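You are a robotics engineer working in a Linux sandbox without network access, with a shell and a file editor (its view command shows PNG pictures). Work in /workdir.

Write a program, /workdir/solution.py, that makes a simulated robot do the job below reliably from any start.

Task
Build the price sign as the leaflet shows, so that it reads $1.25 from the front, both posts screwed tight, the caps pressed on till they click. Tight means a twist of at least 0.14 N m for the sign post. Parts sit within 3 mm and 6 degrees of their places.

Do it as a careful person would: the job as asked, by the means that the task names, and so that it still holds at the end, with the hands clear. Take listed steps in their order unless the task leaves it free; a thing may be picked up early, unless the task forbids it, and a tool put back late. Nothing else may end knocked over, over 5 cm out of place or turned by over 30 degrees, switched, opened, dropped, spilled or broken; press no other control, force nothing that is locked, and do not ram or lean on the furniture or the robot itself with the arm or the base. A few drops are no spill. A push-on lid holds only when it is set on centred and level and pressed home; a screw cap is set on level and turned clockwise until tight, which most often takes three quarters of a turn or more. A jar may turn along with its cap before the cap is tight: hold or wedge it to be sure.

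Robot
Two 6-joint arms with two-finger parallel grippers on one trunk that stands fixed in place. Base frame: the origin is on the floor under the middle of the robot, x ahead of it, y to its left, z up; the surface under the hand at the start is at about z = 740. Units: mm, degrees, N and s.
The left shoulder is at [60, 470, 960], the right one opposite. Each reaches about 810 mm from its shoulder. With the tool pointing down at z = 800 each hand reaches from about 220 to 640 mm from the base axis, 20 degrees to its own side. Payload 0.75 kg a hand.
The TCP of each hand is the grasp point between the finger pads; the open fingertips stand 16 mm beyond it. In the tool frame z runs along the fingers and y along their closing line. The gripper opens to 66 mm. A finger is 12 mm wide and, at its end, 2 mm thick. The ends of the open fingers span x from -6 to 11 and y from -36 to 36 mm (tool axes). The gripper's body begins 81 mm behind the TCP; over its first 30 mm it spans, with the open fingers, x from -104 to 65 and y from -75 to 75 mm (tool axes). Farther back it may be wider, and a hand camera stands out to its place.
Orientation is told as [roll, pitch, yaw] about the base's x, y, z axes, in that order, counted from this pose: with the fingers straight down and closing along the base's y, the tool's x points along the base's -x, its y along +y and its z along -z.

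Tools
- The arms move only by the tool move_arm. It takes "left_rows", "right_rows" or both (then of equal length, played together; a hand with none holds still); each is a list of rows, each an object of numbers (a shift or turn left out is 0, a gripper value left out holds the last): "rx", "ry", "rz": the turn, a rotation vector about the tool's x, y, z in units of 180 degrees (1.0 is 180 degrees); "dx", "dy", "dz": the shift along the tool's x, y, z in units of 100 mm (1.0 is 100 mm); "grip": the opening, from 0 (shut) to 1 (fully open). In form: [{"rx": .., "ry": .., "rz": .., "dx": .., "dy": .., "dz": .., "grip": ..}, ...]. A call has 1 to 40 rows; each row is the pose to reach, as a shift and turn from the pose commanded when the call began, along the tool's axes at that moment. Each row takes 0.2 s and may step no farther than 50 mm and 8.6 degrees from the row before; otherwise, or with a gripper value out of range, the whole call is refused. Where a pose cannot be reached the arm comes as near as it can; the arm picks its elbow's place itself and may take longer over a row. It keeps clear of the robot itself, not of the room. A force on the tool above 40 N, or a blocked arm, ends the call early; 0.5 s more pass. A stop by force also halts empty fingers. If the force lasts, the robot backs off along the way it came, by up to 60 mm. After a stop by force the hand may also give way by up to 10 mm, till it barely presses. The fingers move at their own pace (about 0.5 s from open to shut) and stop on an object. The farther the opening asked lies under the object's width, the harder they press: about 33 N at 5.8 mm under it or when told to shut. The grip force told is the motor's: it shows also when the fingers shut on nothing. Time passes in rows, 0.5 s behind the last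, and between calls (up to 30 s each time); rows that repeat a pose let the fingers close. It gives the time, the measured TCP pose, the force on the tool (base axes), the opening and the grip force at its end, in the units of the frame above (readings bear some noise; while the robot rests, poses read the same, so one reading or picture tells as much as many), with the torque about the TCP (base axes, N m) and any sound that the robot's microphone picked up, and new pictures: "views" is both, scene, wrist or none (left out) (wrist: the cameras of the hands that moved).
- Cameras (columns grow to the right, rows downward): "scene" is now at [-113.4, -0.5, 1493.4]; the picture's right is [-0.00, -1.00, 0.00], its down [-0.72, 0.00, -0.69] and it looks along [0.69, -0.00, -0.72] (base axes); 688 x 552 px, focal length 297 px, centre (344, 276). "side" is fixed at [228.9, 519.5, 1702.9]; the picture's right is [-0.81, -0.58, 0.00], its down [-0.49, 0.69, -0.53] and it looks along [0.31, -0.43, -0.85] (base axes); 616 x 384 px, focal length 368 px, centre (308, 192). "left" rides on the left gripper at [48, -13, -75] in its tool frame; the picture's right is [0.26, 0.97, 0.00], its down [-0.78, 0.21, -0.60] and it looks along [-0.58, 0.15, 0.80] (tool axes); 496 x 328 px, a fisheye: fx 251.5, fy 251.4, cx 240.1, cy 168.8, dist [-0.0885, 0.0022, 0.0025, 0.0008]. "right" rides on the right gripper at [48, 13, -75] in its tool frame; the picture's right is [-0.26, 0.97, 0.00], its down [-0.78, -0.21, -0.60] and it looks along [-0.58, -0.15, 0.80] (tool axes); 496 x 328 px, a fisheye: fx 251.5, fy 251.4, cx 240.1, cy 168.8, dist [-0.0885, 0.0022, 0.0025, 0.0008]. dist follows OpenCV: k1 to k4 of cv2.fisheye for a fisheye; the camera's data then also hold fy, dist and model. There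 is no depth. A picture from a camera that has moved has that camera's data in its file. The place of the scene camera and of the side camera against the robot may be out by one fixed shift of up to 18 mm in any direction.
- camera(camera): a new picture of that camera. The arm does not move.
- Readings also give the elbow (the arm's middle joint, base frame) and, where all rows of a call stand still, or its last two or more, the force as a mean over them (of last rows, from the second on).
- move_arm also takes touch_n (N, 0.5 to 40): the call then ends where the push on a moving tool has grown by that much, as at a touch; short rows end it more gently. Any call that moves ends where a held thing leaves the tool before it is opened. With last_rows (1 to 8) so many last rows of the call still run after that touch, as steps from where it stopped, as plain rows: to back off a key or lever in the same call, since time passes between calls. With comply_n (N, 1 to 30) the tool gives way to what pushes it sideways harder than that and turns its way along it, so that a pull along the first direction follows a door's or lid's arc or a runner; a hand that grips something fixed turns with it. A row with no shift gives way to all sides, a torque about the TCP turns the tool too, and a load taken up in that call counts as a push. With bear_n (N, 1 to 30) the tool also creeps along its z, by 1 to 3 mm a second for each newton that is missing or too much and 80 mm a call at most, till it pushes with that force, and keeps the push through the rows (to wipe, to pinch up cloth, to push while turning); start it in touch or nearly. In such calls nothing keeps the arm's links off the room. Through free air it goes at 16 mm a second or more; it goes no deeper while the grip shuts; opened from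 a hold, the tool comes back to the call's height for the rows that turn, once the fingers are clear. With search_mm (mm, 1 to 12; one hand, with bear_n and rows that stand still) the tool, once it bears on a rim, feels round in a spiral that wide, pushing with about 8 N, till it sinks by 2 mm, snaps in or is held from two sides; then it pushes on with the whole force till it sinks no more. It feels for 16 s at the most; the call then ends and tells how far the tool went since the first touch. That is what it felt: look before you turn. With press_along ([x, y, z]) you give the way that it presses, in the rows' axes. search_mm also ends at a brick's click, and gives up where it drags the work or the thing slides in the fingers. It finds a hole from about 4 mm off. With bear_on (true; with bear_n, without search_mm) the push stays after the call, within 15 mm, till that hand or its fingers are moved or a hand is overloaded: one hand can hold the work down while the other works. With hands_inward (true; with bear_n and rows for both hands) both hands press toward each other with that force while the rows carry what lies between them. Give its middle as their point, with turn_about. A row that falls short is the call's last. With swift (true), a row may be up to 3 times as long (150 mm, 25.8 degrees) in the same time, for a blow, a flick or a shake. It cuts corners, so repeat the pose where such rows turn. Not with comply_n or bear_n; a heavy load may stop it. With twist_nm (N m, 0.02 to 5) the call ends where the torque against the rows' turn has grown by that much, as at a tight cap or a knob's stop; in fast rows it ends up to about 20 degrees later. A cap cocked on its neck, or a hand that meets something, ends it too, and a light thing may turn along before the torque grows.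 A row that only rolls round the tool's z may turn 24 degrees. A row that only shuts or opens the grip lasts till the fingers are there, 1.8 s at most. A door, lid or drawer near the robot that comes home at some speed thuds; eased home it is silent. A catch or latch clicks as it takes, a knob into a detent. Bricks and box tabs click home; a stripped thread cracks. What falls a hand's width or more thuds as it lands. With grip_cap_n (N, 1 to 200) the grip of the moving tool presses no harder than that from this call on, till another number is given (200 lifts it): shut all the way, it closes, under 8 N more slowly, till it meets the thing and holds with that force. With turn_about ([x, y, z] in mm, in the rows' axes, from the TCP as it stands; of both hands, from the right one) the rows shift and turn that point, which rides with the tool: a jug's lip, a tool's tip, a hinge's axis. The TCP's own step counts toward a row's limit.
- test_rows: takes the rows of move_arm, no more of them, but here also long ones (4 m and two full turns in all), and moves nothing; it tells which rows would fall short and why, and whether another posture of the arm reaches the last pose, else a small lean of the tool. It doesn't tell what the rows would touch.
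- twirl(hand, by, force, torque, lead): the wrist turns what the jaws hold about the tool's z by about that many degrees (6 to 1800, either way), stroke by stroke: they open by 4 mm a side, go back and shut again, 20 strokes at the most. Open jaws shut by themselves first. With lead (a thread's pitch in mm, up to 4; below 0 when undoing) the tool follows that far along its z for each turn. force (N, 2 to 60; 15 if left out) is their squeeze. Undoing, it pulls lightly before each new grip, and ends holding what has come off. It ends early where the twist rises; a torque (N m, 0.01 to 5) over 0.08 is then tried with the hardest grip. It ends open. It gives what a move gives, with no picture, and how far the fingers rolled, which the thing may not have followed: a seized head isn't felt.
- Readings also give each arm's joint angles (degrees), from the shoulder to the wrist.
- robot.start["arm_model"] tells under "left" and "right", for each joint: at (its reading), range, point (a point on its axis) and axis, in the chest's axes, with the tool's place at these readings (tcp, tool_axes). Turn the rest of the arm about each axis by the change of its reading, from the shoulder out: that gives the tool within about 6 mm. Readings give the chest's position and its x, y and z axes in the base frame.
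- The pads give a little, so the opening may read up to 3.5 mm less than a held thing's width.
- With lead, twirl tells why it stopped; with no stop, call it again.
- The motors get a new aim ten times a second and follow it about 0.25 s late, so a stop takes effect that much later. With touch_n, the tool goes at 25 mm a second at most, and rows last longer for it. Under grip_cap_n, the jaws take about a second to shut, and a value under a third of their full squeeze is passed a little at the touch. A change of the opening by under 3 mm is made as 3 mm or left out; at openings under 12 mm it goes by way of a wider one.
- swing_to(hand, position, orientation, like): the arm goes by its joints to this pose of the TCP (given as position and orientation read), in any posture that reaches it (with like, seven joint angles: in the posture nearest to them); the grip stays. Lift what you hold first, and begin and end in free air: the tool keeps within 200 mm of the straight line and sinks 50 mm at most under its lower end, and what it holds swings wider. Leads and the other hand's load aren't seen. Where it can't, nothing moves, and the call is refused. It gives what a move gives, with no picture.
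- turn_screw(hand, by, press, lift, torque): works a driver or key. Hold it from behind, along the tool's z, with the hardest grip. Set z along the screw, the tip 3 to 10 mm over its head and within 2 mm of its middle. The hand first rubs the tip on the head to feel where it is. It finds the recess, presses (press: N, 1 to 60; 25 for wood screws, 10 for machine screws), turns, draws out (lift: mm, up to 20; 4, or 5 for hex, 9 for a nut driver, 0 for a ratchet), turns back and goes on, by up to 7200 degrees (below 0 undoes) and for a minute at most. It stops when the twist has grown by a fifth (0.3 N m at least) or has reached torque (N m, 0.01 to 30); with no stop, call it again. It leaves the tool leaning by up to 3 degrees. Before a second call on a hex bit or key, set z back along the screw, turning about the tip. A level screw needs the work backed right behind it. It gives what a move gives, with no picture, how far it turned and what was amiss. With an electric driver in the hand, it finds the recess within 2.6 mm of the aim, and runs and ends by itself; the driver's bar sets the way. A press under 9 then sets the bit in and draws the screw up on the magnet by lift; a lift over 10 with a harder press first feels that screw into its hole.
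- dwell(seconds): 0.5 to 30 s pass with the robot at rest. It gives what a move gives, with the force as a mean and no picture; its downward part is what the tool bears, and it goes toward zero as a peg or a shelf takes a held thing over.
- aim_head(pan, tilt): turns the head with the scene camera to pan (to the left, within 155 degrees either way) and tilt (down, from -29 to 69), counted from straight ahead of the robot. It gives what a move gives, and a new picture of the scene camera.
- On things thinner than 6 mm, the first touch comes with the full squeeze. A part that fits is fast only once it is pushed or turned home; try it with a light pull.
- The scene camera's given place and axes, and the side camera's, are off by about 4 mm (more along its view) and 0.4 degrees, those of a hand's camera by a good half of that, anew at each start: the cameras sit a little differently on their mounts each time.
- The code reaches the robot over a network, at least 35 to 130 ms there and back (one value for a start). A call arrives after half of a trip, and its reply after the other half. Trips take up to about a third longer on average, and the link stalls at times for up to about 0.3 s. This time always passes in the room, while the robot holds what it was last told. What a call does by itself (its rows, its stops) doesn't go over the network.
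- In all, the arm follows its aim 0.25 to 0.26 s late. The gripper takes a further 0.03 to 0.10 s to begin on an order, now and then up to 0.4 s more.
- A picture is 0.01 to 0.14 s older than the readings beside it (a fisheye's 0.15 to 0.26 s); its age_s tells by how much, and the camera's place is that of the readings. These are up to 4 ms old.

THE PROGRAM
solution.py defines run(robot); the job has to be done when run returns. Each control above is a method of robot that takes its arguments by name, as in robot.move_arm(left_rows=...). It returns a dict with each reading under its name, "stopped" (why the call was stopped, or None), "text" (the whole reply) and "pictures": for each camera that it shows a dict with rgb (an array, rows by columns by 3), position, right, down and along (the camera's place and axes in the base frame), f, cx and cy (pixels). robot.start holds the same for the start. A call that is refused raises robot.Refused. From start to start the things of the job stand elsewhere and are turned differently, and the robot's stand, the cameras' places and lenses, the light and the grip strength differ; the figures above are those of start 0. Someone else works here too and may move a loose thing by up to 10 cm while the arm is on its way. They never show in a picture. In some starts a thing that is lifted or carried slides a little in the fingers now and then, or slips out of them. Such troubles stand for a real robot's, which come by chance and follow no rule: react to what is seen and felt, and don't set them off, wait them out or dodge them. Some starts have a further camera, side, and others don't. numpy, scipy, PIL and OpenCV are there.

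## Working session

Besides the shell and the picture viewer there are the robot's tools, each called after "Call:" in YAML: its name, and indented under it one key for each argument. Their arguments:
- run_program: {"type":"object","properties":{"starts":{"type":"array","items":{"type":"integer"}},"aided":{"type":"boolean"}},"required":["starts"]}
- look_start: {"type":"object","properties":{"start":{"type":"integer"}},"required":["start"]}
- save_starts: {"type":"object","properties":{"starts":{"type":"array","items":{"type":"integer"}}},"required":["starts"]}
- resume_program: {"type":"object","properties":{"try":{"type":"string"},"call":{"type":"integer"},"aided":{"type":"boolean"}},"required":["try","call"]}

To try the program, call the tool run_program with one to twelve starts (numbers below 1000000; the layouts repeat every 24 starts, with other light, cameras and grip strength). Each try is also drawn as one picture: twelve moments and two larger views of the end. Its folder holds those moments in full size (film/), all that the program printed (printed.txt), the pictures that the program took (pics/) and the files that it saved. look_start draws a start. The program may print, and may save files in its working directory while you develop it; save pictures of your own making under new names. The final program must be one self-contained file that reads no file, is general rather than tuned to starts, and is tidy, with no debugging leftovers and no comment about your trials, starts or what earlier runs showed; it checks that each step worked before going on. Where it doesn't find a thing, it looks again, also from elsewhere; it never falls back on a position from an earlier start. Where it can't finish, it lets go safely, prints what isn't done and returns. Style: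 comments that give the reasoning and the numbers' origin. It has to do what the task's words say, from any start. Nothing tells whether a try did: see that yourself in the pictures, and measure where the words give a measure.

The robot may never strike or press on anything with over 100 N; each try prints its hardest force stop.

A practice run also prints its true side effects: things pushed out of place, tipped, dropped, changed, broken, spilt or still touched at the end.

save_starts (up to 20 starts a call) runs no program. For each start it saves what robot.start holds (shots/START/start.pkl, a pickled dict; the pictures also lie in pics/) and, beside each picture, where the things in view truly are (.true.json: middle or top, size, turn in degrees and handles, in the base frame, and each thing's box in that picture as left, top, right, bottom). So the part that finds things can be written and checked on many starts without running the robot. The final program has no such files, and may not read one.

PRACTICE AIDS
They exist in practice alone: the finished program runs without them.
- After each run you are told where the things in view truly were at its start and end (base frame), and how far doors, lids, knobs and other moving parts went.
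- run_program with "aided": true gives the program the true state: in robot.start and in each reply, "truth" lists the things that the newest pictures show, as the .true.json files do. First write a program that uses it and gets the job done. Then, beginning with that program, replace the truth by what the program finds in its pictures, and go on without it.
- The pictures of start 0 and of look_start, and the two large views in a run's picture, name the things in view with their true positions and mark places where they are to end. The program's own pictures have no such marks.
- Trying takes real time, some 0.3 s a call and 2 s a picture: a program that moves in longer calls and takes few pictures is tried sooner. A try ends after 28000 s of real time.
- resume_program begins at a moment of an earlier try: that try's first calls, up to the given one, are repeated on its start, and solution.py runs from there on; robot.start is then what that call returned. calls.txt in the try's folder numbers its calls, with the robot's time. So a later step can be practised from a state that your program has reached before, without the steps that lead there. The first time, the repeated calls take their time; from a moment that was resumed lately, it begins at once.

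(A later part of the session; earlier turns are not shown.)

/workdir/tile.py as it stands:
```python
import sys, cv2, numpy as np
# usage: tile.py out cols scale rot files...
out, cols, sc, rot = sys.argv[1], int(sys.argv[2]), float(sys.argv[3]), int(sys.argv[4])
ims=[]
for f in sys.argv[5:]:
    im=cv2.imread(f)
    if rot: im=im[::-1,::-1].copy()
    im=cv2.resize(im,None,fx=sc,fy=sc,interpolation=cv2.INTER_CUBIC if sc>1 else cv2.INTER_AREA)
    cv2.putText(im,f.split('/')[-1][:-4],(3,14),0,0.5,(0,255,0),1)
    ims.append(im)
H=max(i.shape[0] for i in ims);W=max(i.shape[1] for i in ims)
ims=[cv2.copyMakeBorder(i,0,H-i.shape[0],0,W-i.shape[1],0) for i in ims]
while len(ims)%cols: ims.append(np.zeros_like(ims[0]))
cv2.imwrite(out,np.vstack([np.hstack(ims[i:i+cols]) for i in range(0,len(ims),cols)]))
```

Call:
run_program:
  starts: [5]

```text
start 5: the program ran to its end; ended at 129 s after 159 calls; force stops 1, the hardest at 69 N; side effects: none; picture: runs/004_start5/film.png
truly, at the start (base frame, mm): sign base middle [355.0, 120.0, 755.0], turned 75.0 degrees; tile rail middle [473.0, -227.0, 750.0], turned -96.0 degrees; five tile middle [588.0, -162.0, 780.0], turned -90.0 degrees; dollar tile middle [588.0, -266.0, 780.0], turned -90.0 degrees; point tile middle [588.0, -318.0, 780.0], turned -90.0 degrees; two tile middle [653.0, -188.0, 812.0], turned -90.0 degrees; one tile middle [653.0, -292.0, 812.0], turned -90.0 degrees; grooved rail middle [355.0, -162.0, 751.0], turned -58.0 degrees; red header card middle [660.0, 320.0, 786.0], turned -90.0 degrees; white foot card middle [616.0, 320.0, 767.0], turned -90.0 degrees; sign post middle [508.0, 223.0, 813.0], turned 93.0 degrees; sign post middle [382.0, 321.0, 813.0], turned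 122.0 degrees; post cap middle [449.0, 377.0, 751.0], turned -173.0 degrees; post cap middle [558.0, 440.0, 751.0], turned 121.0 degrees; divider middle [513.0, -635.0, 773.0], turned 0.0 degrees; divider middle [513.0, -595.0, 773.0], turned 0.0 degrees
truly, at the end (base frame, mm): sign base middle [355.0, 120.0, 755.0], turned 75.0 degrees; tile rail middle [473.0, -227.0, 750.0], turned -96.0 degrees; five tile middle [588.0, -162.0, 780.0], turned -90.0 degrees; dollar tile middle [588.0, -266.0, 780.0], turned -90.0 degrees; point tile middle [588.0, -318.0, 780.0], turned -90.0 degrees; two tile middle [653.0, -188.0, 812.0], turned -90.0 degrees; one tile middle [653.0, -292.0, 812.0], turned -90.0 degrees; grooved rail middle [355.0, -162.0, 751.0], turned -58.0 degrees; red header card middle [660.0, 320.0, 786.0], turned -90.0 degrees; white foot card middle [616.0, 320.0, 767.0], turned -90.0 degrees; sign post middle [508.0, 223.0, 813.0], turned 93.0 degrees; sign post middle [382.0, 321.0, 813.0], turned 122.0 degrees; post cap middle [449.0, 377.0, 751.0], turned -173.0 degrees; post cap middle [558.0, 440.0, 751.0], turned 121.0 degrees; three tile middle [588.0, -214.0, 780.0], turned -90.0 degrees; seven tile middle [653.0, -240.0, 812.0], turned -90.0 degrees
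 [393.5, -259.9, 907.7] [0.1, 0.2, 0.1] F [2.1, 1.2, -3.9] T [0.05, -0.07, 0.06] w 65.9 0.0 q [32.1, 12.9, 0.0, 103.1, 0.2, 64.2, 31.9]
step t 120.8 cmd [ 394.  -256.9  915.4] [ 1.4 -0.4  0.2] read [393.6, -259.9, 907.8] [0.1, 0.2, 0.1] F [3.1, 2.1, -3.2] T [-0.05, 0.12, -0.02] w 65.9 0.1 q [32.1, 12.9, 0.0, 103.1, 0.2, 64.2, 31.9]
step t 121.5 cmd [ 394.  -256.9  914.4] [ 1.4 -0.4  0.2] read [393.7, -259.8, 907.9] [0.1, 0.2, 0.1] F [1.4, 0.0, -1.1] T [-0.11, 0.18, 0.04] w 65.9 0.0 q [32.1, 12.9, 0.0, 103.1, 0.2, 64.2, 31.9]
step t 122.3 cmd [ 394.  -256.9  913.4] [ 1.4 -0.4  0.2] read [394.6, -259.3, 908.1] [0.3, -0.1, 0.1] F [2.8, 1.3, 0.4] T [-0.11, 0.23, 0.01] w 65.9 0.0 q [32.1, 12.9, 0.0, 103.1, 0.2, 63.9, 31.9]
step t 123.1 cmd [ 394.  -256.9  912.4] [ 1.4 -0.4  0.2] read [395.0, -259.0, 908.1] [0.3, -0.2, 0.1] F [3.6, 2.6, 0.5] T [-0.14, 0.24, 0.0] w 65.9 0.0 q [32.1, 12.9, 0.0, 103.1, 0.2, 63.7, 31.9]
step t 123.8 cmd [ 394.  -256.9  911.4] [ 1.4 -0.4  0.2] read [394.7, -259.0, 907.2] [0.4, -0.2, 0.1] F [4.6, 3.0, 0.8] T [-0.12, 0.26, 0.0] w 65.9 0.0 q [32.1, 12.9, 0.0, 103.2, 0.2, 63.5, 31.9]
step t 124.6 cmd [ 394.  -256.9  910.4] [ 1.4 -0.4  0.2] read [394.6, -259.0, 907.1] [0.4, -0.2, 0.1] F [3.9, 3.2, 1.7] T [-0.11, 0.22, 0.02] w 65.9 0.0 q [32.1, 12.9, 0.0, 103.3, 0.2, 63.5, 31.9]
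step t 125.3 cmd [ 394.  -256.9  909.4] [ 1.4 -0.4  0.2] read [394.6, -259.1, 906.7] [0.4, -0.3, 0.1] F [-0.2, 0.2, 0.0] T [-0.07, 0.15, 0.02] w 65.9 0.0 q [32.1, 12.9, 0.0, 103.4, 0.2, 63.4, 31.9]
step t 126.1 cmd [ 394.  -256.9  908.4] [ 1.4 -0.4  0.2] read [395.3, -258.8, 906.8] [0.5, -0.4, 0.1] F [1.9, 1.6, 2.2] T [-0.15, 0.24, 0.0] w 65.9 0.1 q [32.1, 12.9, 0.0, 103.4, 0.2, 63.2, 31.9]
step t 126.8 cmd [ 394.  -256.9  907.4] [ 1.4 -0.4  0.2] read [395.3, -258.9, 906.7] [0.5, -0.4, 0.1] F [2.2, 2.0, 2.4] T [-0.13, 0.23, 0.0] w 65.9 0.0 q [32.1, 12.9, 0.0, 103.4, 0.2, 63.1, 31.9]
step t 127.6 cmd [ 394.  -256.9  906.4] [ 1.4 -0.4  0.2] read [395.6, -258.7, 906.3] [0.6, -0.6, 0.1] F [1.5, 2.0, 2.6] T [-0.09, 0.22, -0.01] w 65.9 0.0 q [32.1, 12.9, 0.0, 103.5, 0.2, 62.9, 31.9]
step t 128.3 cmd [ 394.  -256.9  905.4] [ 1.4 -0.4  0.2] read [395.9, -258.6, 906.0] [0.7, -0.7, 0.1] F [0.4, 0.4, 2.5] T [-0.12, 0.28, 0.01] w 65.9 0.1 q [32.1, 12.9, 0.0, 103.5, 0.2, 62.7, 31.9]
step t 129.1 cmd [ 394.  -256.9  904.4] [ 1.4 -0.4  0.2] read [396.1, -258.5, 905.5] [0.7, -0.8, 0.0] F [1.2, 0.7, 3.0] T [-0.12, 0.23, -0.01] w 65.9 0.1 q [32.1, 12.9, 0.0, 103.6, 0.2, 62.5, 31.9]
```

```bash
cd /workdir; R=$(ls -d runs/* | tail -1); ls $R $R/pics | tr '\n' ' '; grep -v step $R/printed.txt | cut -c1-190; grep step $R/printed.txt | sed 's/ T .*//; s/cmd.*read//' | awk 'NR<=22 || NR>44'
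```

```text
runs/004_start5: calls.txt film film.png log.pkl pics printed.txt solution.py  runs/004_start5/pics: 000_left.json 000_left.png 000_right.json 000_right.png 000_scene.json 000_scene.png 000_side.json 000_side.png 003_left.json 003_left.png 006_left.json 006_left.png 010_left.json 010_left.png 013_left.json 013_left.png 017_left.json 017_left.png 020_left.json 020_left.png 024_left.json 024_left.png 027_left.json 027_left.png 030_left.json 030_left.png 034_left.json 034_left.png 037_left.json 037_left.png 040_left.json 040_left.png 044_left.json 044_left.png 048_left.json 048_left.png 051_left.json 051_left.png 055_left.json 055_left.png 058_left.json 058_left.png 062_left.json 062_left.png 065_left.json 065_left.png 069_right.json 069_right.png 072_right.json 072_right.png 076_right.json 076_right.png 079_right.json 079_right.png 083_right.json 083_right.png 086_right.json 086_right.png 089_right.json 089_right.png 093_right.json 093_right.png 096_right.json 096_right.png 100_right.json 100_right.png 103_right.json 103_right.png base0 t 2.1 cmd [329.5 117.9 980. ] [ -0.2  -0.1 -15.1] read [331.7, 120.4, 980.8] [0.0, -0.1, -14.9] F [-4.4, 7.9, -1.7] T [0.1, 0.01, 0.01] w 65.9 0.0 q [52.2, 17.4, 0.0, 81.9, -0.1, 80.7,
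base1 t 4.3 cmd [325.9 122.2 893.8] [  0.4   0.7 -15.1] read [330.9, 120.5, 897.9] [0.0, -0.2, -14.9] F [1.0, -1.0, 2.9] T [-0.03, 0.01, -0.01] w 65.9 0.2 q [52.3, 21.7, 0.0, 91.6, -0.1, 66.
base2 t 6.2 cmd [316.3 123.1 823.5] [  0.2   0.5 -15.1] read [321.1, 119.5, 828.4] [0.0, -0.2, -14.9] F [1.4, -0.9, 3.3] T [0.19, 0.19, 0.03] w 65.9 0.0 q [53.4, 27.2, 0.0, 97.6, -0.1, 55.0,
slot t 8.2 cmd [370.1 111.6 797. ] [ -0.2   0.2 -15.2] read [370.9, 107.1, 801.8] [0.0, -0.3, -15.5] F [-2.6, 1.5, 2.6] T [0.28, 0.1, -0.06] w 65.9 0.1 q [49.5, 36.4, 0.0, 86.8, -0.1, 56.6, 
stud t 10.4 cmd [306.7  12.9 799.8] [  0.    0.2 -14.4] read [307.1, 10.7, 800.4] [0.0, -0.2, -14.8] F [-1.7, 3.9, 2.5] T [0.14, 0.07, -0.03] w 65.9 0.0 q [61.8, 44.3, 0.0, 72.0, -0.1, 63.6,
stud2 t 13.1 cmd [302.9  10.2 839.6] [ -1.3 -30.5 -14.8] read [305.7, 12.1, 830.5] [0.2, -30.3, -15.3] F [2.5, -9.0, -4.2] T [0.11, -0.03, 0.07] w 65.9 0.0 q [71.0, 33.1, 0.0, 92.7, -37.9, 4
base3 t 15.7 cmd [331.   97.9 910.5] [ -1.1  -0.6 -14.8] read [329.3, 99.2, 901.2] [0.3, 0.3, -14.9] F [-0.5, -0.4, -6.0] T [-0.18, -0.21, -0.06] w 65.9 0.1 q [54.0, 24.7, 0.0, 86.1, 0.0, 69
base4 t 17.6 cmd [331.2 100.9 968.4] [ -0.8  -0.9 -15. ] read [330.2, 99.5, 962.0] [0.1, 0.0, -15.1] F [2.5, -3.6, -2.8] T [0.14, 0.07, 0.05] w 65.9 0.1 q [54.0, 21.2, 0.0, 79.7, -0.1, 79.2,
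post0 t 20.4 cmd [368.2 321.9 931.5] [ 0.2 -0.4 -0.1] read [371.0, 321.0, 929.9] [-0.2, 0.1, 0.1] F [9.0, -3.9, -0.2] T [-0.01, 0.18, 0.01] w 65.9 0.1 q [25.5, 2.6, 0.0, 112.5, 0.3, 65.0, 25
post1 t 22.8 cmd [339.3 321.  930. ] [  0.2 -30.6  -0.7] read [340.7, 320.5, 929.8] [0.2, -30.4, -0.4] F [5.8, -4.2, 0.0] T [0.18, 0.17, 0.16] w 65.9 0.0 q [39.8, -14.6, 0.0, 137.6, -32.3, 3
post2 t 24.8 cmd [319.8 321.6 856.4] [  1.8 -44.9  -2.1] read [320.9, 319.9, 859.9] [-0.1, -45.6, -0.6] F [1.1, 0.6, 3.4] T [-0.15, 0.28, -0.05] w 65.9 0.1 q [51.4, -2.8, 0.0, 153.9, -95.9, 
post3 t 26.8 cmd [297.5 324.  806.9] [  1.3 -44.6  -1.2] read [300.9, 320.6, 809.3] [0.1, -45.1, -0.4] F [1.8, -1.9, 3.4] T [-0.06, 0.21, 0.07] w 65.9 0.1 q [56.2, 10.9, 0.0, 156.8, -111.9, 
up t 29.3 cmd [300.7 317.6 953.7] [ -0.5 -20.3   0.3] read [300.0, 321.6, 950.3] [-0.1, -19.9, 0.0] F [0.9, 0.2, -4.6] T [-0.08, -0.14, -0.06] w 65.9 0.2 q [40.7, -19.9, 0.0, 134.3, -16.4, 5
up t 31.9 cmd [444.6 400.6 952.4] [ 0.7  0.1 -0.1] read [442.2, 399.5, 950.3] [-0.1, 0.4, 0.1] F [-8.8, 1.5, -2.4] T [-0.17, -0.27, 0.01] w 65.9 0.0 q [10.3, 9.1, 0.0, 99.7, 0.2, 71.6, 10.3]
cap t 34.4 cmd [551.3 446.  801.7] [ 0.3 -0.9 -0. ] read [547.3, 439.8, 800.3] [-0.3, -0.4, -0.1] F [-9.4, 1.0, 2.8] T [-0.05, 0.27, 0.07] w 65.9 0.0 q [3.5, 38.2, 0.0, 83.7, 0.4, 57.7, 3.1]
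cap2 t 37.1 cmd [537.6 441.1 783. ] [  1.8 -57.   -1.8] read [542.2, 438.7, 777.0] [-0.9, -33.1, 0.6] F [8.4, -0.7, -6.6] T [0.14, 0.21, 0.18] w 65.9 0.1 q [4.5, 30.1, 0.0, 114.9, -42.5, 2.8
cards t 40.2 cmd [ 577.7  222.7 1122.2] [ 0.7 -6.8 -0.4] read [514.2, 335.0, 947.2] [0.9, -19.7, -0.7] F [0.3, -0.7, -6.4] T [-0.01, -0.26, -0.05] w 65.9 0.1 q [19.5, 13.6, 0.0, 96.3, -9.0, 
STOP stopped in row 7 (left hand): the force on the tool passed its limit at 69 N (the readings are from after the stop); the commanded pose is now the measured one
cards t 45.5 cmd [600. 320. 880.] [ -0. -35.   0.] read [591.6, 318.4, 867.2] [0.9, -33.7, -0.4] F [-0.9, 0.8, -5.4] T [-0.07, -0.25, -0.16] w 65.9 0.2 q [20.1, 28.5, 0.0, 94.1, -25.5, 27.9,
up t 48.3 cmd [398.9 320.5 980.3] [-0.3  0.5 -0.2] read [398.0, 319.5, 979.5] [-0.1, 0.1, -0.4] F [9.6, -4.9, 0.1] T [-0.03, -0.27, -0.05] w 65.9 0.1 q [23.9, 3.9, 0.0, 100.7, 0.1, 75.5, 23.
up t 51.9 cmd [ 350.9 -296.  1002.9] [ 0.5  0.2 -0.1] read [351.3, -300.4, 1000.2] [-0.5, -0.1, 0.0] F [-6.0, -4.6, -3.2] T [0.09, -0.25, 0.0] w 65.9 0.1 q [30.5, -2.9, 0.0, 105.0, -0.5, 78.
grail0 t 54.5 cmd [ 341.5 -157.8  904.8] [ 1.2 -0.4 32. ] read [340.2, -161.6, 898.9] [-0.3, -0.2, 32.2] F [-4.3, -5.6, -1.2] T [0.08, -0.13, 0.02] w 65.9 0.0 q [47.9, 17.3, 0.0, 98.3, -0.4,
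grail1 t 56.7 cmd [ 337.6 -157.4  800.8] [ 0.9  0.2 31.9] read [339.6, -165.5, 796.8] [-0.2, 0.3, 31.8] F [-3.8, -4.3, 1.0] T [0.1, -0.01, 0.01] w 65.9 0.0 q [47.5, 27.7, 0.0, 104.4, -0.1, 4
grail2 t 59.1 cmd [ 402.  -255.8  792.2] [ 0.7 -0.  32.4] read [405.5, -258.3, 787.5] [-0.6, 0.1, 32.1] F [3.0, 2.6, -0.9] T [0.06, -0.19, 0.06] w 65.9 0.1 q [31.8, 27.6, 0.0, 107.0, -0.8, 4
trail0 t 61.8 cmd [ 451.8 -223.1  912.9] [ 1.4 -0.7 -6.3] read [451.2, -227.3, 896.6] [-0.8, 0.4, -6.3] F [1.4, -0.1, -6.4] T [0.09, -0.26, 0.0] w 65.9 0.0 q [32.0, 25.6, 0.0, 85.6, -0.4, 69
trail1 t 64.0 cmd [ 452.2 -226.2  798.4] [ 0.5  0.5 -5.8] read [455.9, -228.1, 799.8] [-0.4, -0.2, -5.6] F [1.8, 0.8, 3.2] T [-0.12, 0.12, 0.02] w 65.9 0.1 q [31.6, 34.6, 0.0, 90.7, -0.5, 54
trail2 t 66.2 cmd [ 452.3 -323.3  796.6] [ 1.1 -1.  -5.7] read [448.4, -330.6, 787.8] [-0.3, 0.2, -5.8] F [4.8, 2.2, -5.9] T [-0.05, 0.03, 0.03] w 65.9 0.0 q [19.8, 28.8, 0.0, 104.9, -0.2, 4
trail3 t 69.0 cmd [ 436.4 -327.2  788.8] [  0.1 -39.9  -5.5] read [441.8, -329.8, 790.9] [-0.5, -40.3, -5.3] F [3.2, -0.5, 1.5] T [0.16, 0.15, 0.12] w 65.9 0.1 q [31.3, 22.3, 0.0, 132.6, -10
rack0 t 71.6 cmd [ 522.6 -239.   902.7] [  1.  -19.7  -0.5] read [521.3, -240.1, 900.6] [-0.3, -19.9, 0.2] F [-8.0, -4.8, -0.4] T [0.14, -0.25, 0.05] w 65.9 0.1 q [30.4, 24.9, 0.0, 88.3, -13
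rack1 t 73.5 cmd [ 557.8 -239.5  847.7] [  0.7 -29.8  -0.3] read [560.3, -239.8, 847.6] [-0.3, -30.0, 0.4] F [2.0, 1.6, 1.0] T [-0.18, 0.17, -0.07] w 65.9 0.0 q [29.9, 32.0, 0.0, 90.7, -26.9
rack2 t 75.5 cmd [ 630.1 -237.2  883.1] [  1.  -40.6  -0.4] read [632.5, -240.2, 878.6] [-0.3, -40.2, 0.3] F [4.3, 2.1, 1.1] T [-0.12, 0.22, -0.16] w 65.9 0.0 q [27.4, 37.5, 0.0, 78.3, -34.2
step t 80.0  [399.2, -250.7, 900.6] [0.2, 0.2, 0.1] F [7.6, 6.1, -1.7]
step t 80.8  [399.9, -251.5, 900.7] [0.2, 0.1, 0.1] F [3.3, 2.3, -3.2]
step t 81.5  [400.3, -252.0, 900.9] [0.2, 0.1, 0.1] F [-0.8, 0.1, -2.6]
step t 82.3  [401.8, -252.7, 901.8] [0.3, 0.0, 0.1] F [-2.2, -0.3, -3.7]
step t 83.0  [402.9, -253.0, 902.4] [0.4, -0.1, 0.1] F [-3.0, -0.7, -3.2]
step t 83.8  [404.1, -252.8, 903.9] [0.5, -0.3, 0.1] F [-3.2, -1.3, -2.8]
step t 84.5  [405.6, -252.3, 906.0] [0.5, -0.4, 0.1] F [-5.6, -3.0, -1.2]
step t 85.3  [406.1, -253.1, 906.1] [0.5, -0.4, 0.1] F [-5.5, -2.3, -0.8]
step t 86.0  [406.2, -253.1, 906.6] [0.5, -0.3, 0.1] F [-4.2, -2.7, -2.1]
step t 86.8  [406.4, -252.8, 906.6] [0.5, -0.4, 0.1] F [0.0, -0.2, 0.1]
step t 87.6  [406.4, -252.9, 906.6] [0.5, -0.3, 0.1] F [3.2, 1.3, 0.2]
step t 88.3  [406.0, -253.1, 906.1] [0.5, -0.3, 0.1] F [5.3, 3.4, 1.1]
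step t 89.1  [405.3, -253.4, 905.8] [0.4, -0.2, 0.1] F [5.1, 3.0, -0.1]
step t 89.8  [403.7, -254.5, 904.1] [0.2, 0.1, 0.0] F [7.1, 4.0, -0.7]
step t 90.6  [403.0, -253.7, 904.3] [0.2, 0.1, 0.0] F [7.2, 4.6, 0.0]
step t 91.3  [402.3, -253.8, 903.9] [0.2, 0.2, 0.0] F [6.7, 4.4, -1.8]
step t 92.1  [401.3, -254.7, 902.3] [0.1, 0.3, 0.0] F [8.5, 4.1, -1.4]
step t 92.8  [399.8, -254.4, 902.2] [0.0, 0.4, 0.0] F [9.5, 5.0, -0.8]
step t 93.6  [398.6, -255.0, 902.1] [0.0, 0.4, 0.0] F [9.1, 5.3, -1.6]
step t 94.4  [397.5, -254.2, 902.3] [0.0, 0.4, 0.0] F [9.8, 4.5, -1.0]
step t 95.1  [396.2, -254.1, 902.1] [0.0, 0.4, 0.0] F [9.2, 4.9, -2.4]
step t 95.9  [395.1, -253.5, 902.2] [0.0, 0.4, 0.0] F [8.4, 5.6, -0.7]
step t 113.2  [394.7, -258.6, 901.9] [0.1, 0.3, 0.1] F [4.7, 3.7, -3.6]
step t 114.0  [394.7, -258.6, 902.1] [0.1, 0.3, 0.1] F [3.3, 3.0, -4.1]
step t 114.8  [394.8, -259.0, 903.9] [0.1, 0.1, 0.1] F [5.9, 3.3, -3.3]
step t 115.5  [393.9, -259.6, 904.3] [0.0, 0.3, 0.1] F [4.1, 2.0, -4.5]
step t 116.3  [394.0, -259.6, 904.5] [0.0, 0.3, 0.1] F [4.3, 2.0, -4.0]
step t 117.0  [393.6, -259.8, 904.7] [0.0, 0.4, 0.1] F [1.7, 1.3, -4.1]
step t 117.8  [393.3, -260.1, 905.5] [-0.1, 0.5, 0.1] F [2.1, 0.6, -5.4]
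step t 118.5  [393.5, -259.9, 907.4] [0.1, 0.3, 0.1] F [4.5, 2.5, -3.9]
step t 119.3  [393.5, -259.9, 907.5] [0.1, 0.3, 0.1] F [4.9, 1.6, -4.7]
step t 120.0  [393.5, -259.9, 907.7] [0.1, 0.2, 0.1] F [2.1, 1.2, -3.9]
step t 120.8  [393.6, -259.9, 907.8] [0.1, 0.2, 0.1] F [3.1, 2.1, -3.2]
step t 121.5  [393.7, -259.8, 907.9] [0.1, 0.2, 0.1] F [1.4, 0.0, -1.1]
step t 122.3  [394.6, -259.3, 908.1] [0.3, -0.1, 0.1] F [2.8, 1.3, 0.4]
step t 123.1  [395.0, -259.0, 908.1] [0.3, -0.2, 0.1] F [3.6, 2.6, 0.5]
step t 123.8  [394.7, -259.0, 907.2] [0.4, -0.2, 0.1] F [4.6, 3.0, 0.8]
step t 124.6  [394.6, -259.0, 907.1] [0.4, -0.2, 0.1] F [3.9, 3.2, 1.7]
step t 125.3  [394.6, -259.1, 906.7] [0.4, -0.3, 0.1] F [-0.2, 0.2, 0.0]
step t 126.1  [395.3, -258.8, 906.8] [0.5, -0.4, 0.1] F [1.9, 1.6, 2.2]
step t 126.8  [395.3, -258.9, 906.7] [0.5, -0.4, 0.1] F [2.2, 2.0, 2.4]
step t 127.6  [395.6, -258.7, 906.3] [0.6, -0.6, 0.1] F [1.5, 2.0, 2.6]
step t 128.3  [395.9, -258.6, 906.0] [0.7, -0.7, 0.1] F [0.4, 0.4, 2.5]
step t 129.1  [396.1, -258.5, 905.5] [0.7, -0.8, 0.0] F [1.2, 0.7, 3.0]
```

```bash
cd /workdir; P=runs/004_start5/pics; python3 tile.py v/a.png 3 1.3 1 $(for n in 003 006 010 013 017 020 030 034 037 040 051 065; do echo $P/${n}_left.png; done); python3 tile.py v/b.png 3 1.3 1 $(for n in 072 076 079 083 086 089 093 096 100 103; do echo $P/${n}_right.png; done) $P/058_left.png $P/062_left.png
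```

```text
(no output)
```

View /workdir/v/a.png

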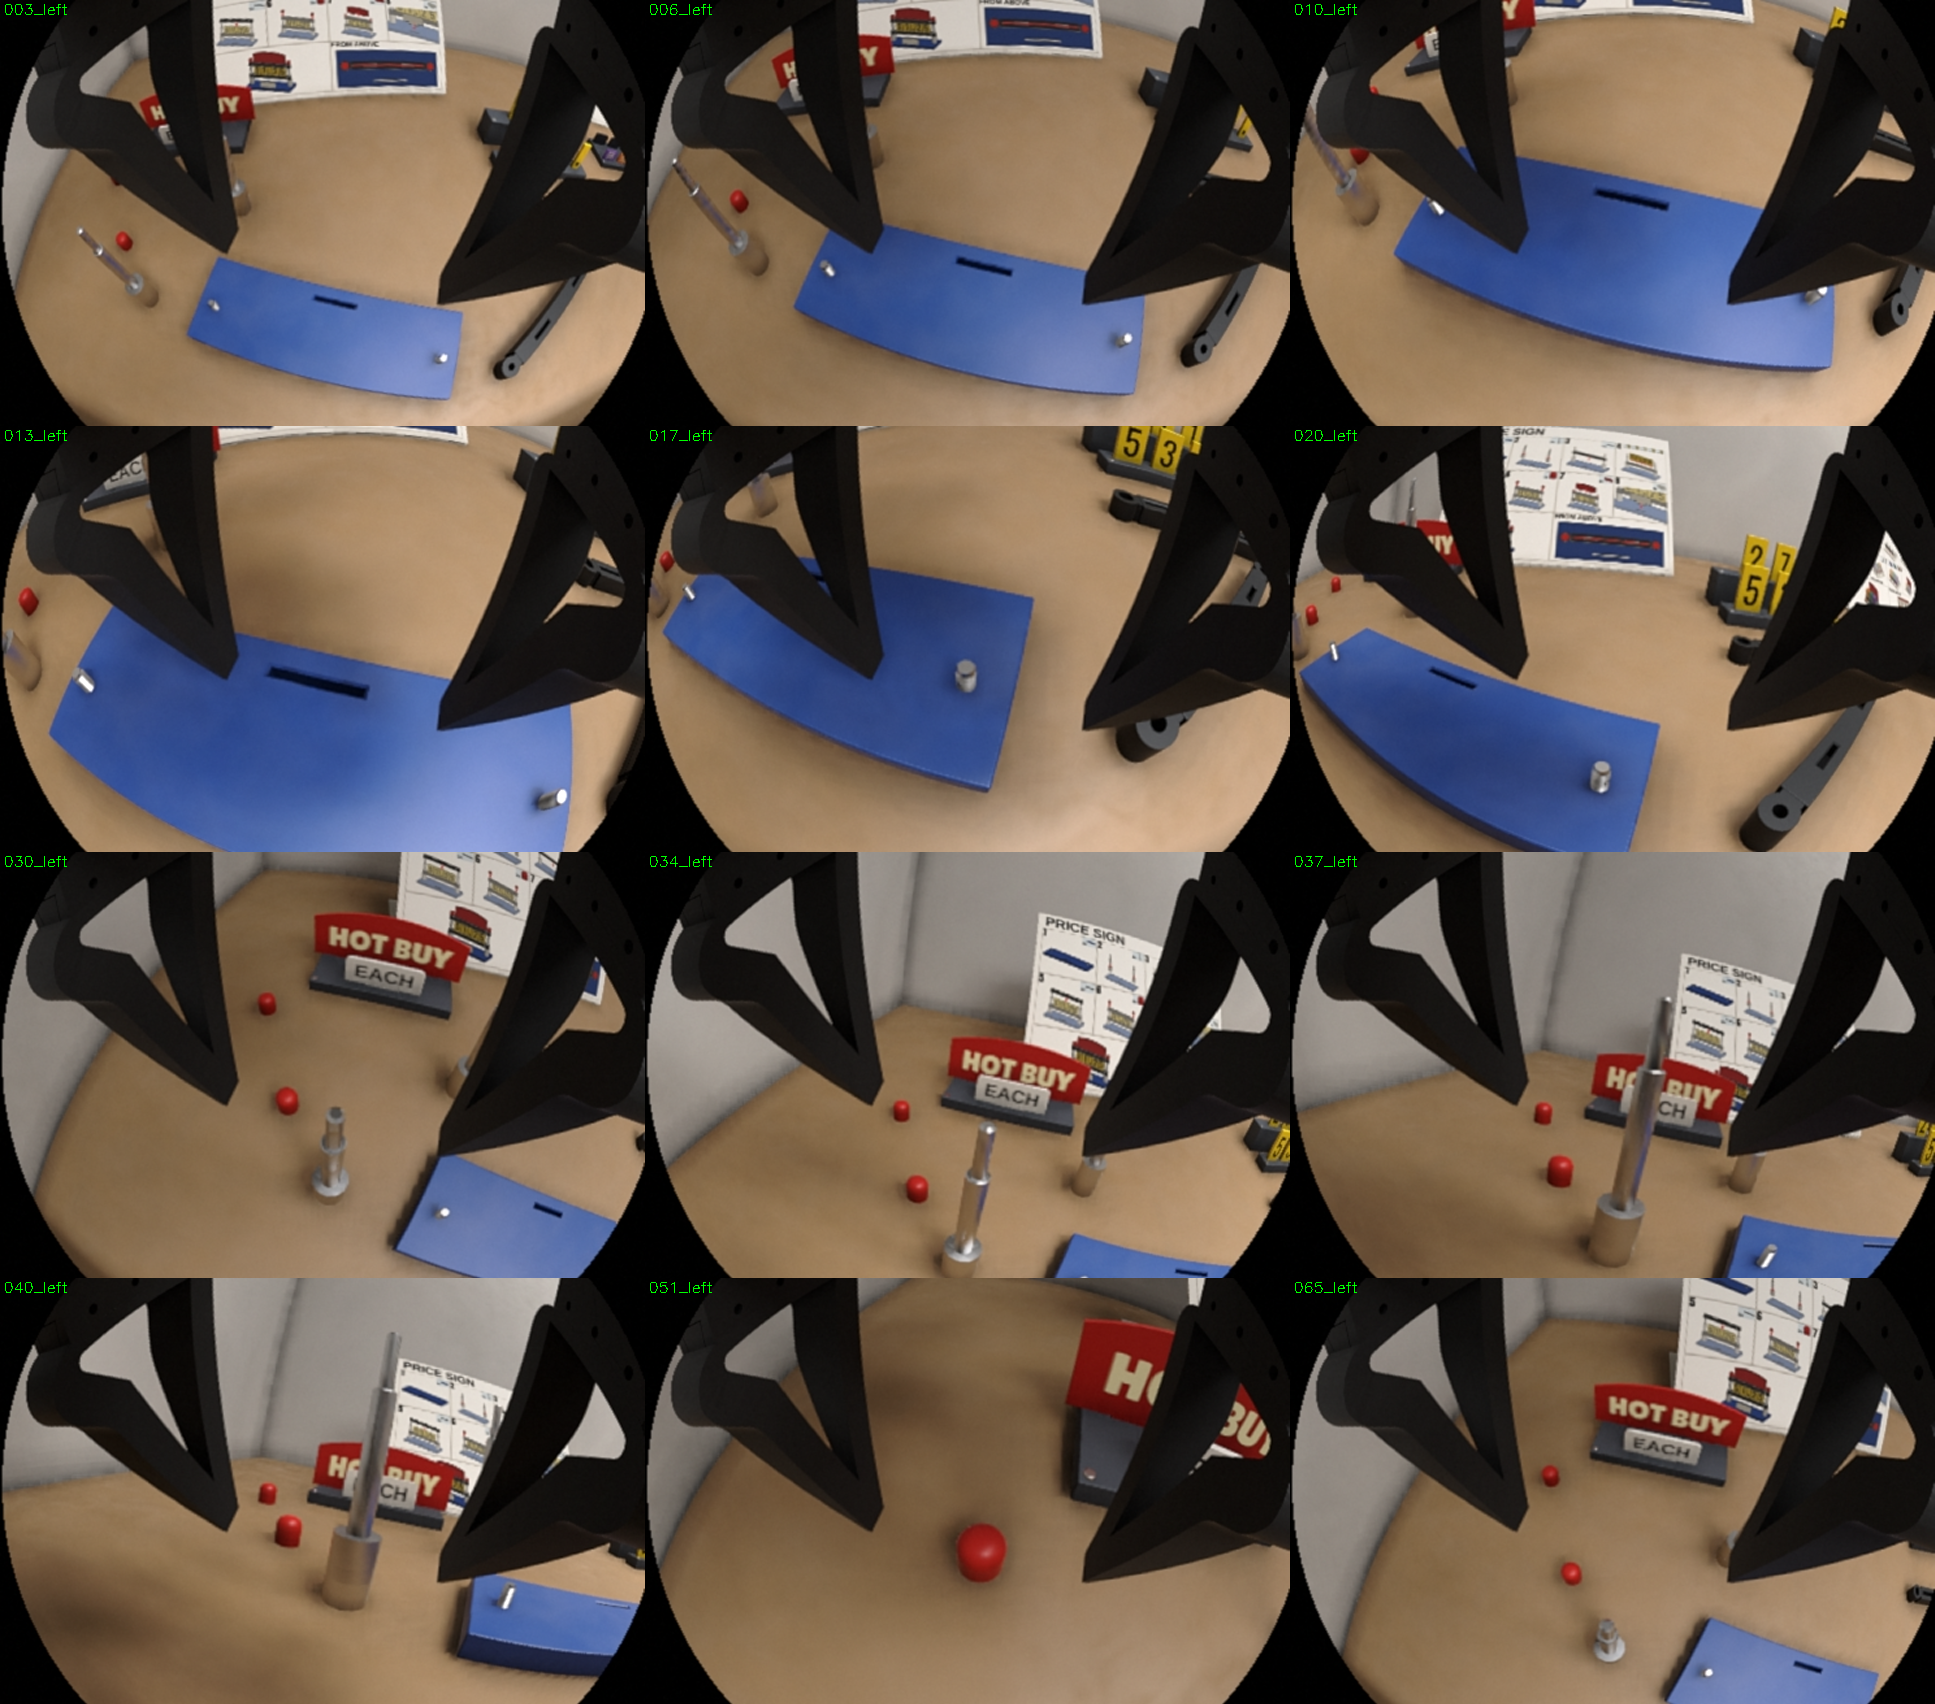

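View /workdir/v/b.png

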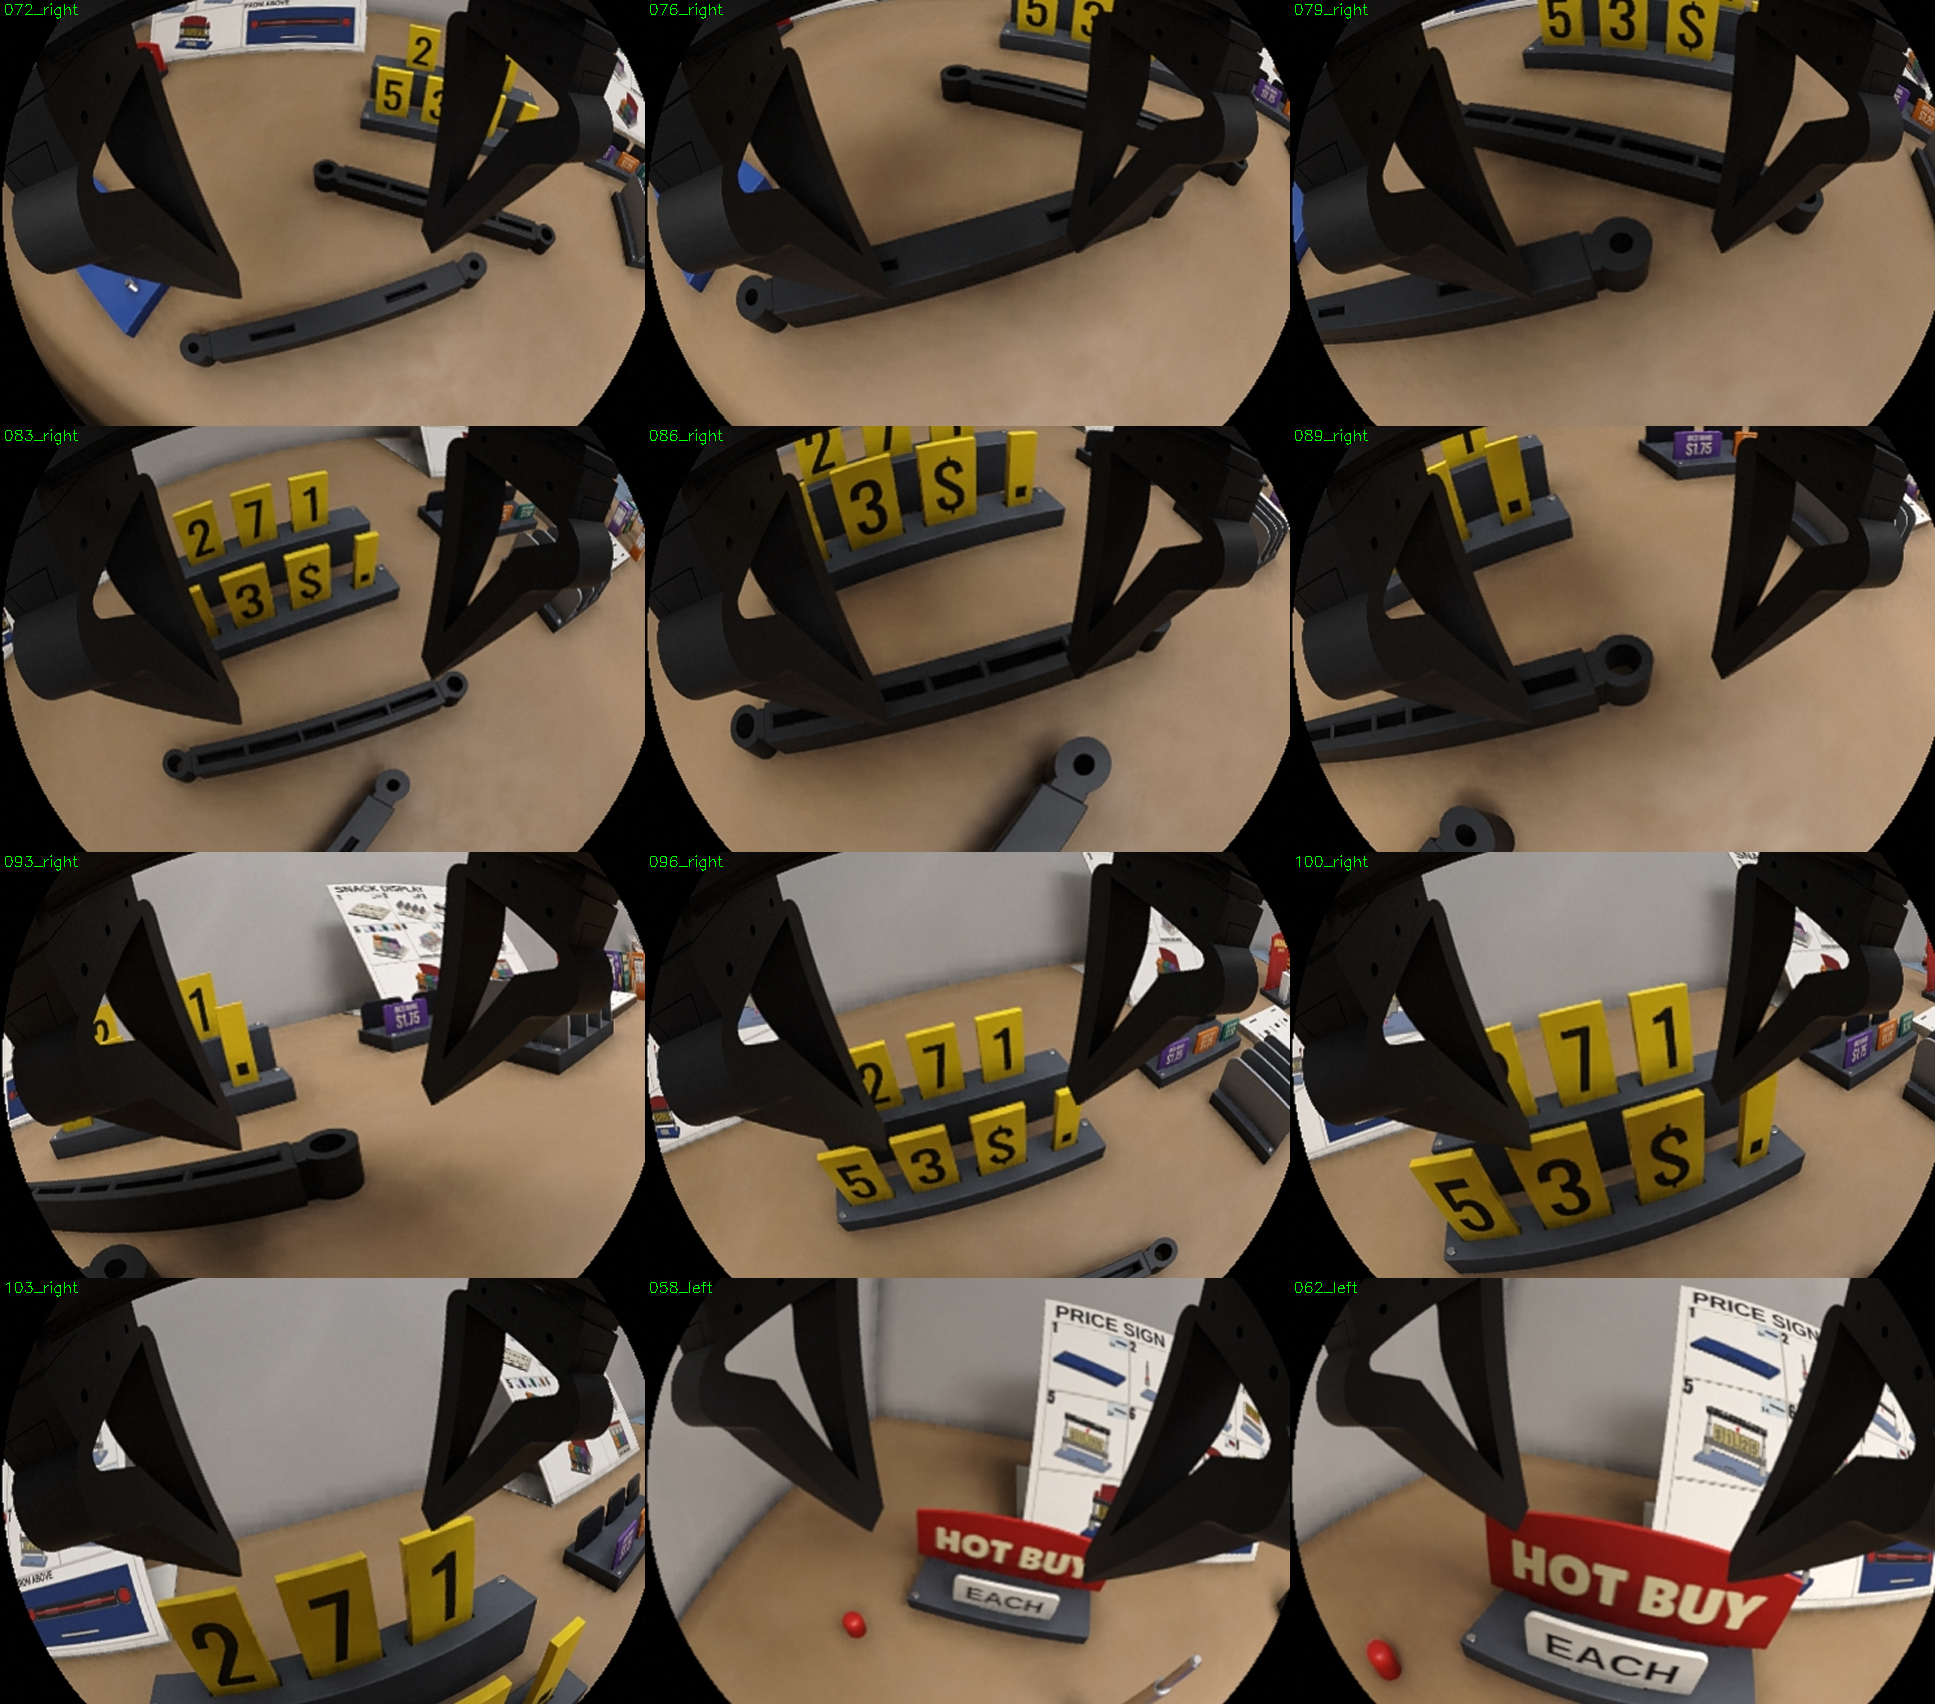

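```bash
cd /workdir
cat > zoom.py <<'EOF'
import sys, cv2, numpy as np
# zoom.py out scale gamma file:x0,y0,w,h ...  (unrotated pixel coords, with ticks)
out, sc, gam = sys.argv[1], int(sys.argv[2]), float(sys.argv[3]); ims=[]
for a in sys.argv[4:]:
    f,b=a.split(':'); x0,y0,w,h=map(int,b.split(','))
    im=cv2.imread(f)[y0:y0+h,x0:x0+w]; im=(255*(im/255.)**gam).astype(np.uint8)
    im=cv2.resize(im,None,fx=sc,fy=sc,interpolation=cv2.INTER_CUBIC)
    st=10 if sc>=5 else 20
    for x in range(-(-x0//st)*st,x0+w,st):
        X=int((x-x0+.5)*sc); cv2.line(im,(X,0),(X,6),(0,255,0)); cv2.putText(im,str(x),(X-12,17),0,0.35,(0,255,0))
    for y in range(-(-y0//st)*st,y0+h,st):
        Y=int((y-y0+.5)*sc); cv2.line(im,(0,Y),(6,Y),(0,255,0)); cv2.putText(im,str(y),(8,Y+4),0,0.35,(0,255,0))
    ims.append(im)
H=max(i.shape[0] for i in ims)
cv2.imwrite(out,np.hstack([cv2.copyMakeBorder(i,0,H-i.shape[0],0,4,0) for i in ims]))
EOF
P=runs/004_start5/pics; python3 zoom.py v/a.png 5 0.7 $P/040_left.png:180,60,70,240 $P/017_left.png:230,115,45,45 $P/020_left.png:235,35,45,45 $P/089_right.png:205,100,130,80 $P/079_right.png:205,90,100,80
```

```text
(no output)
```

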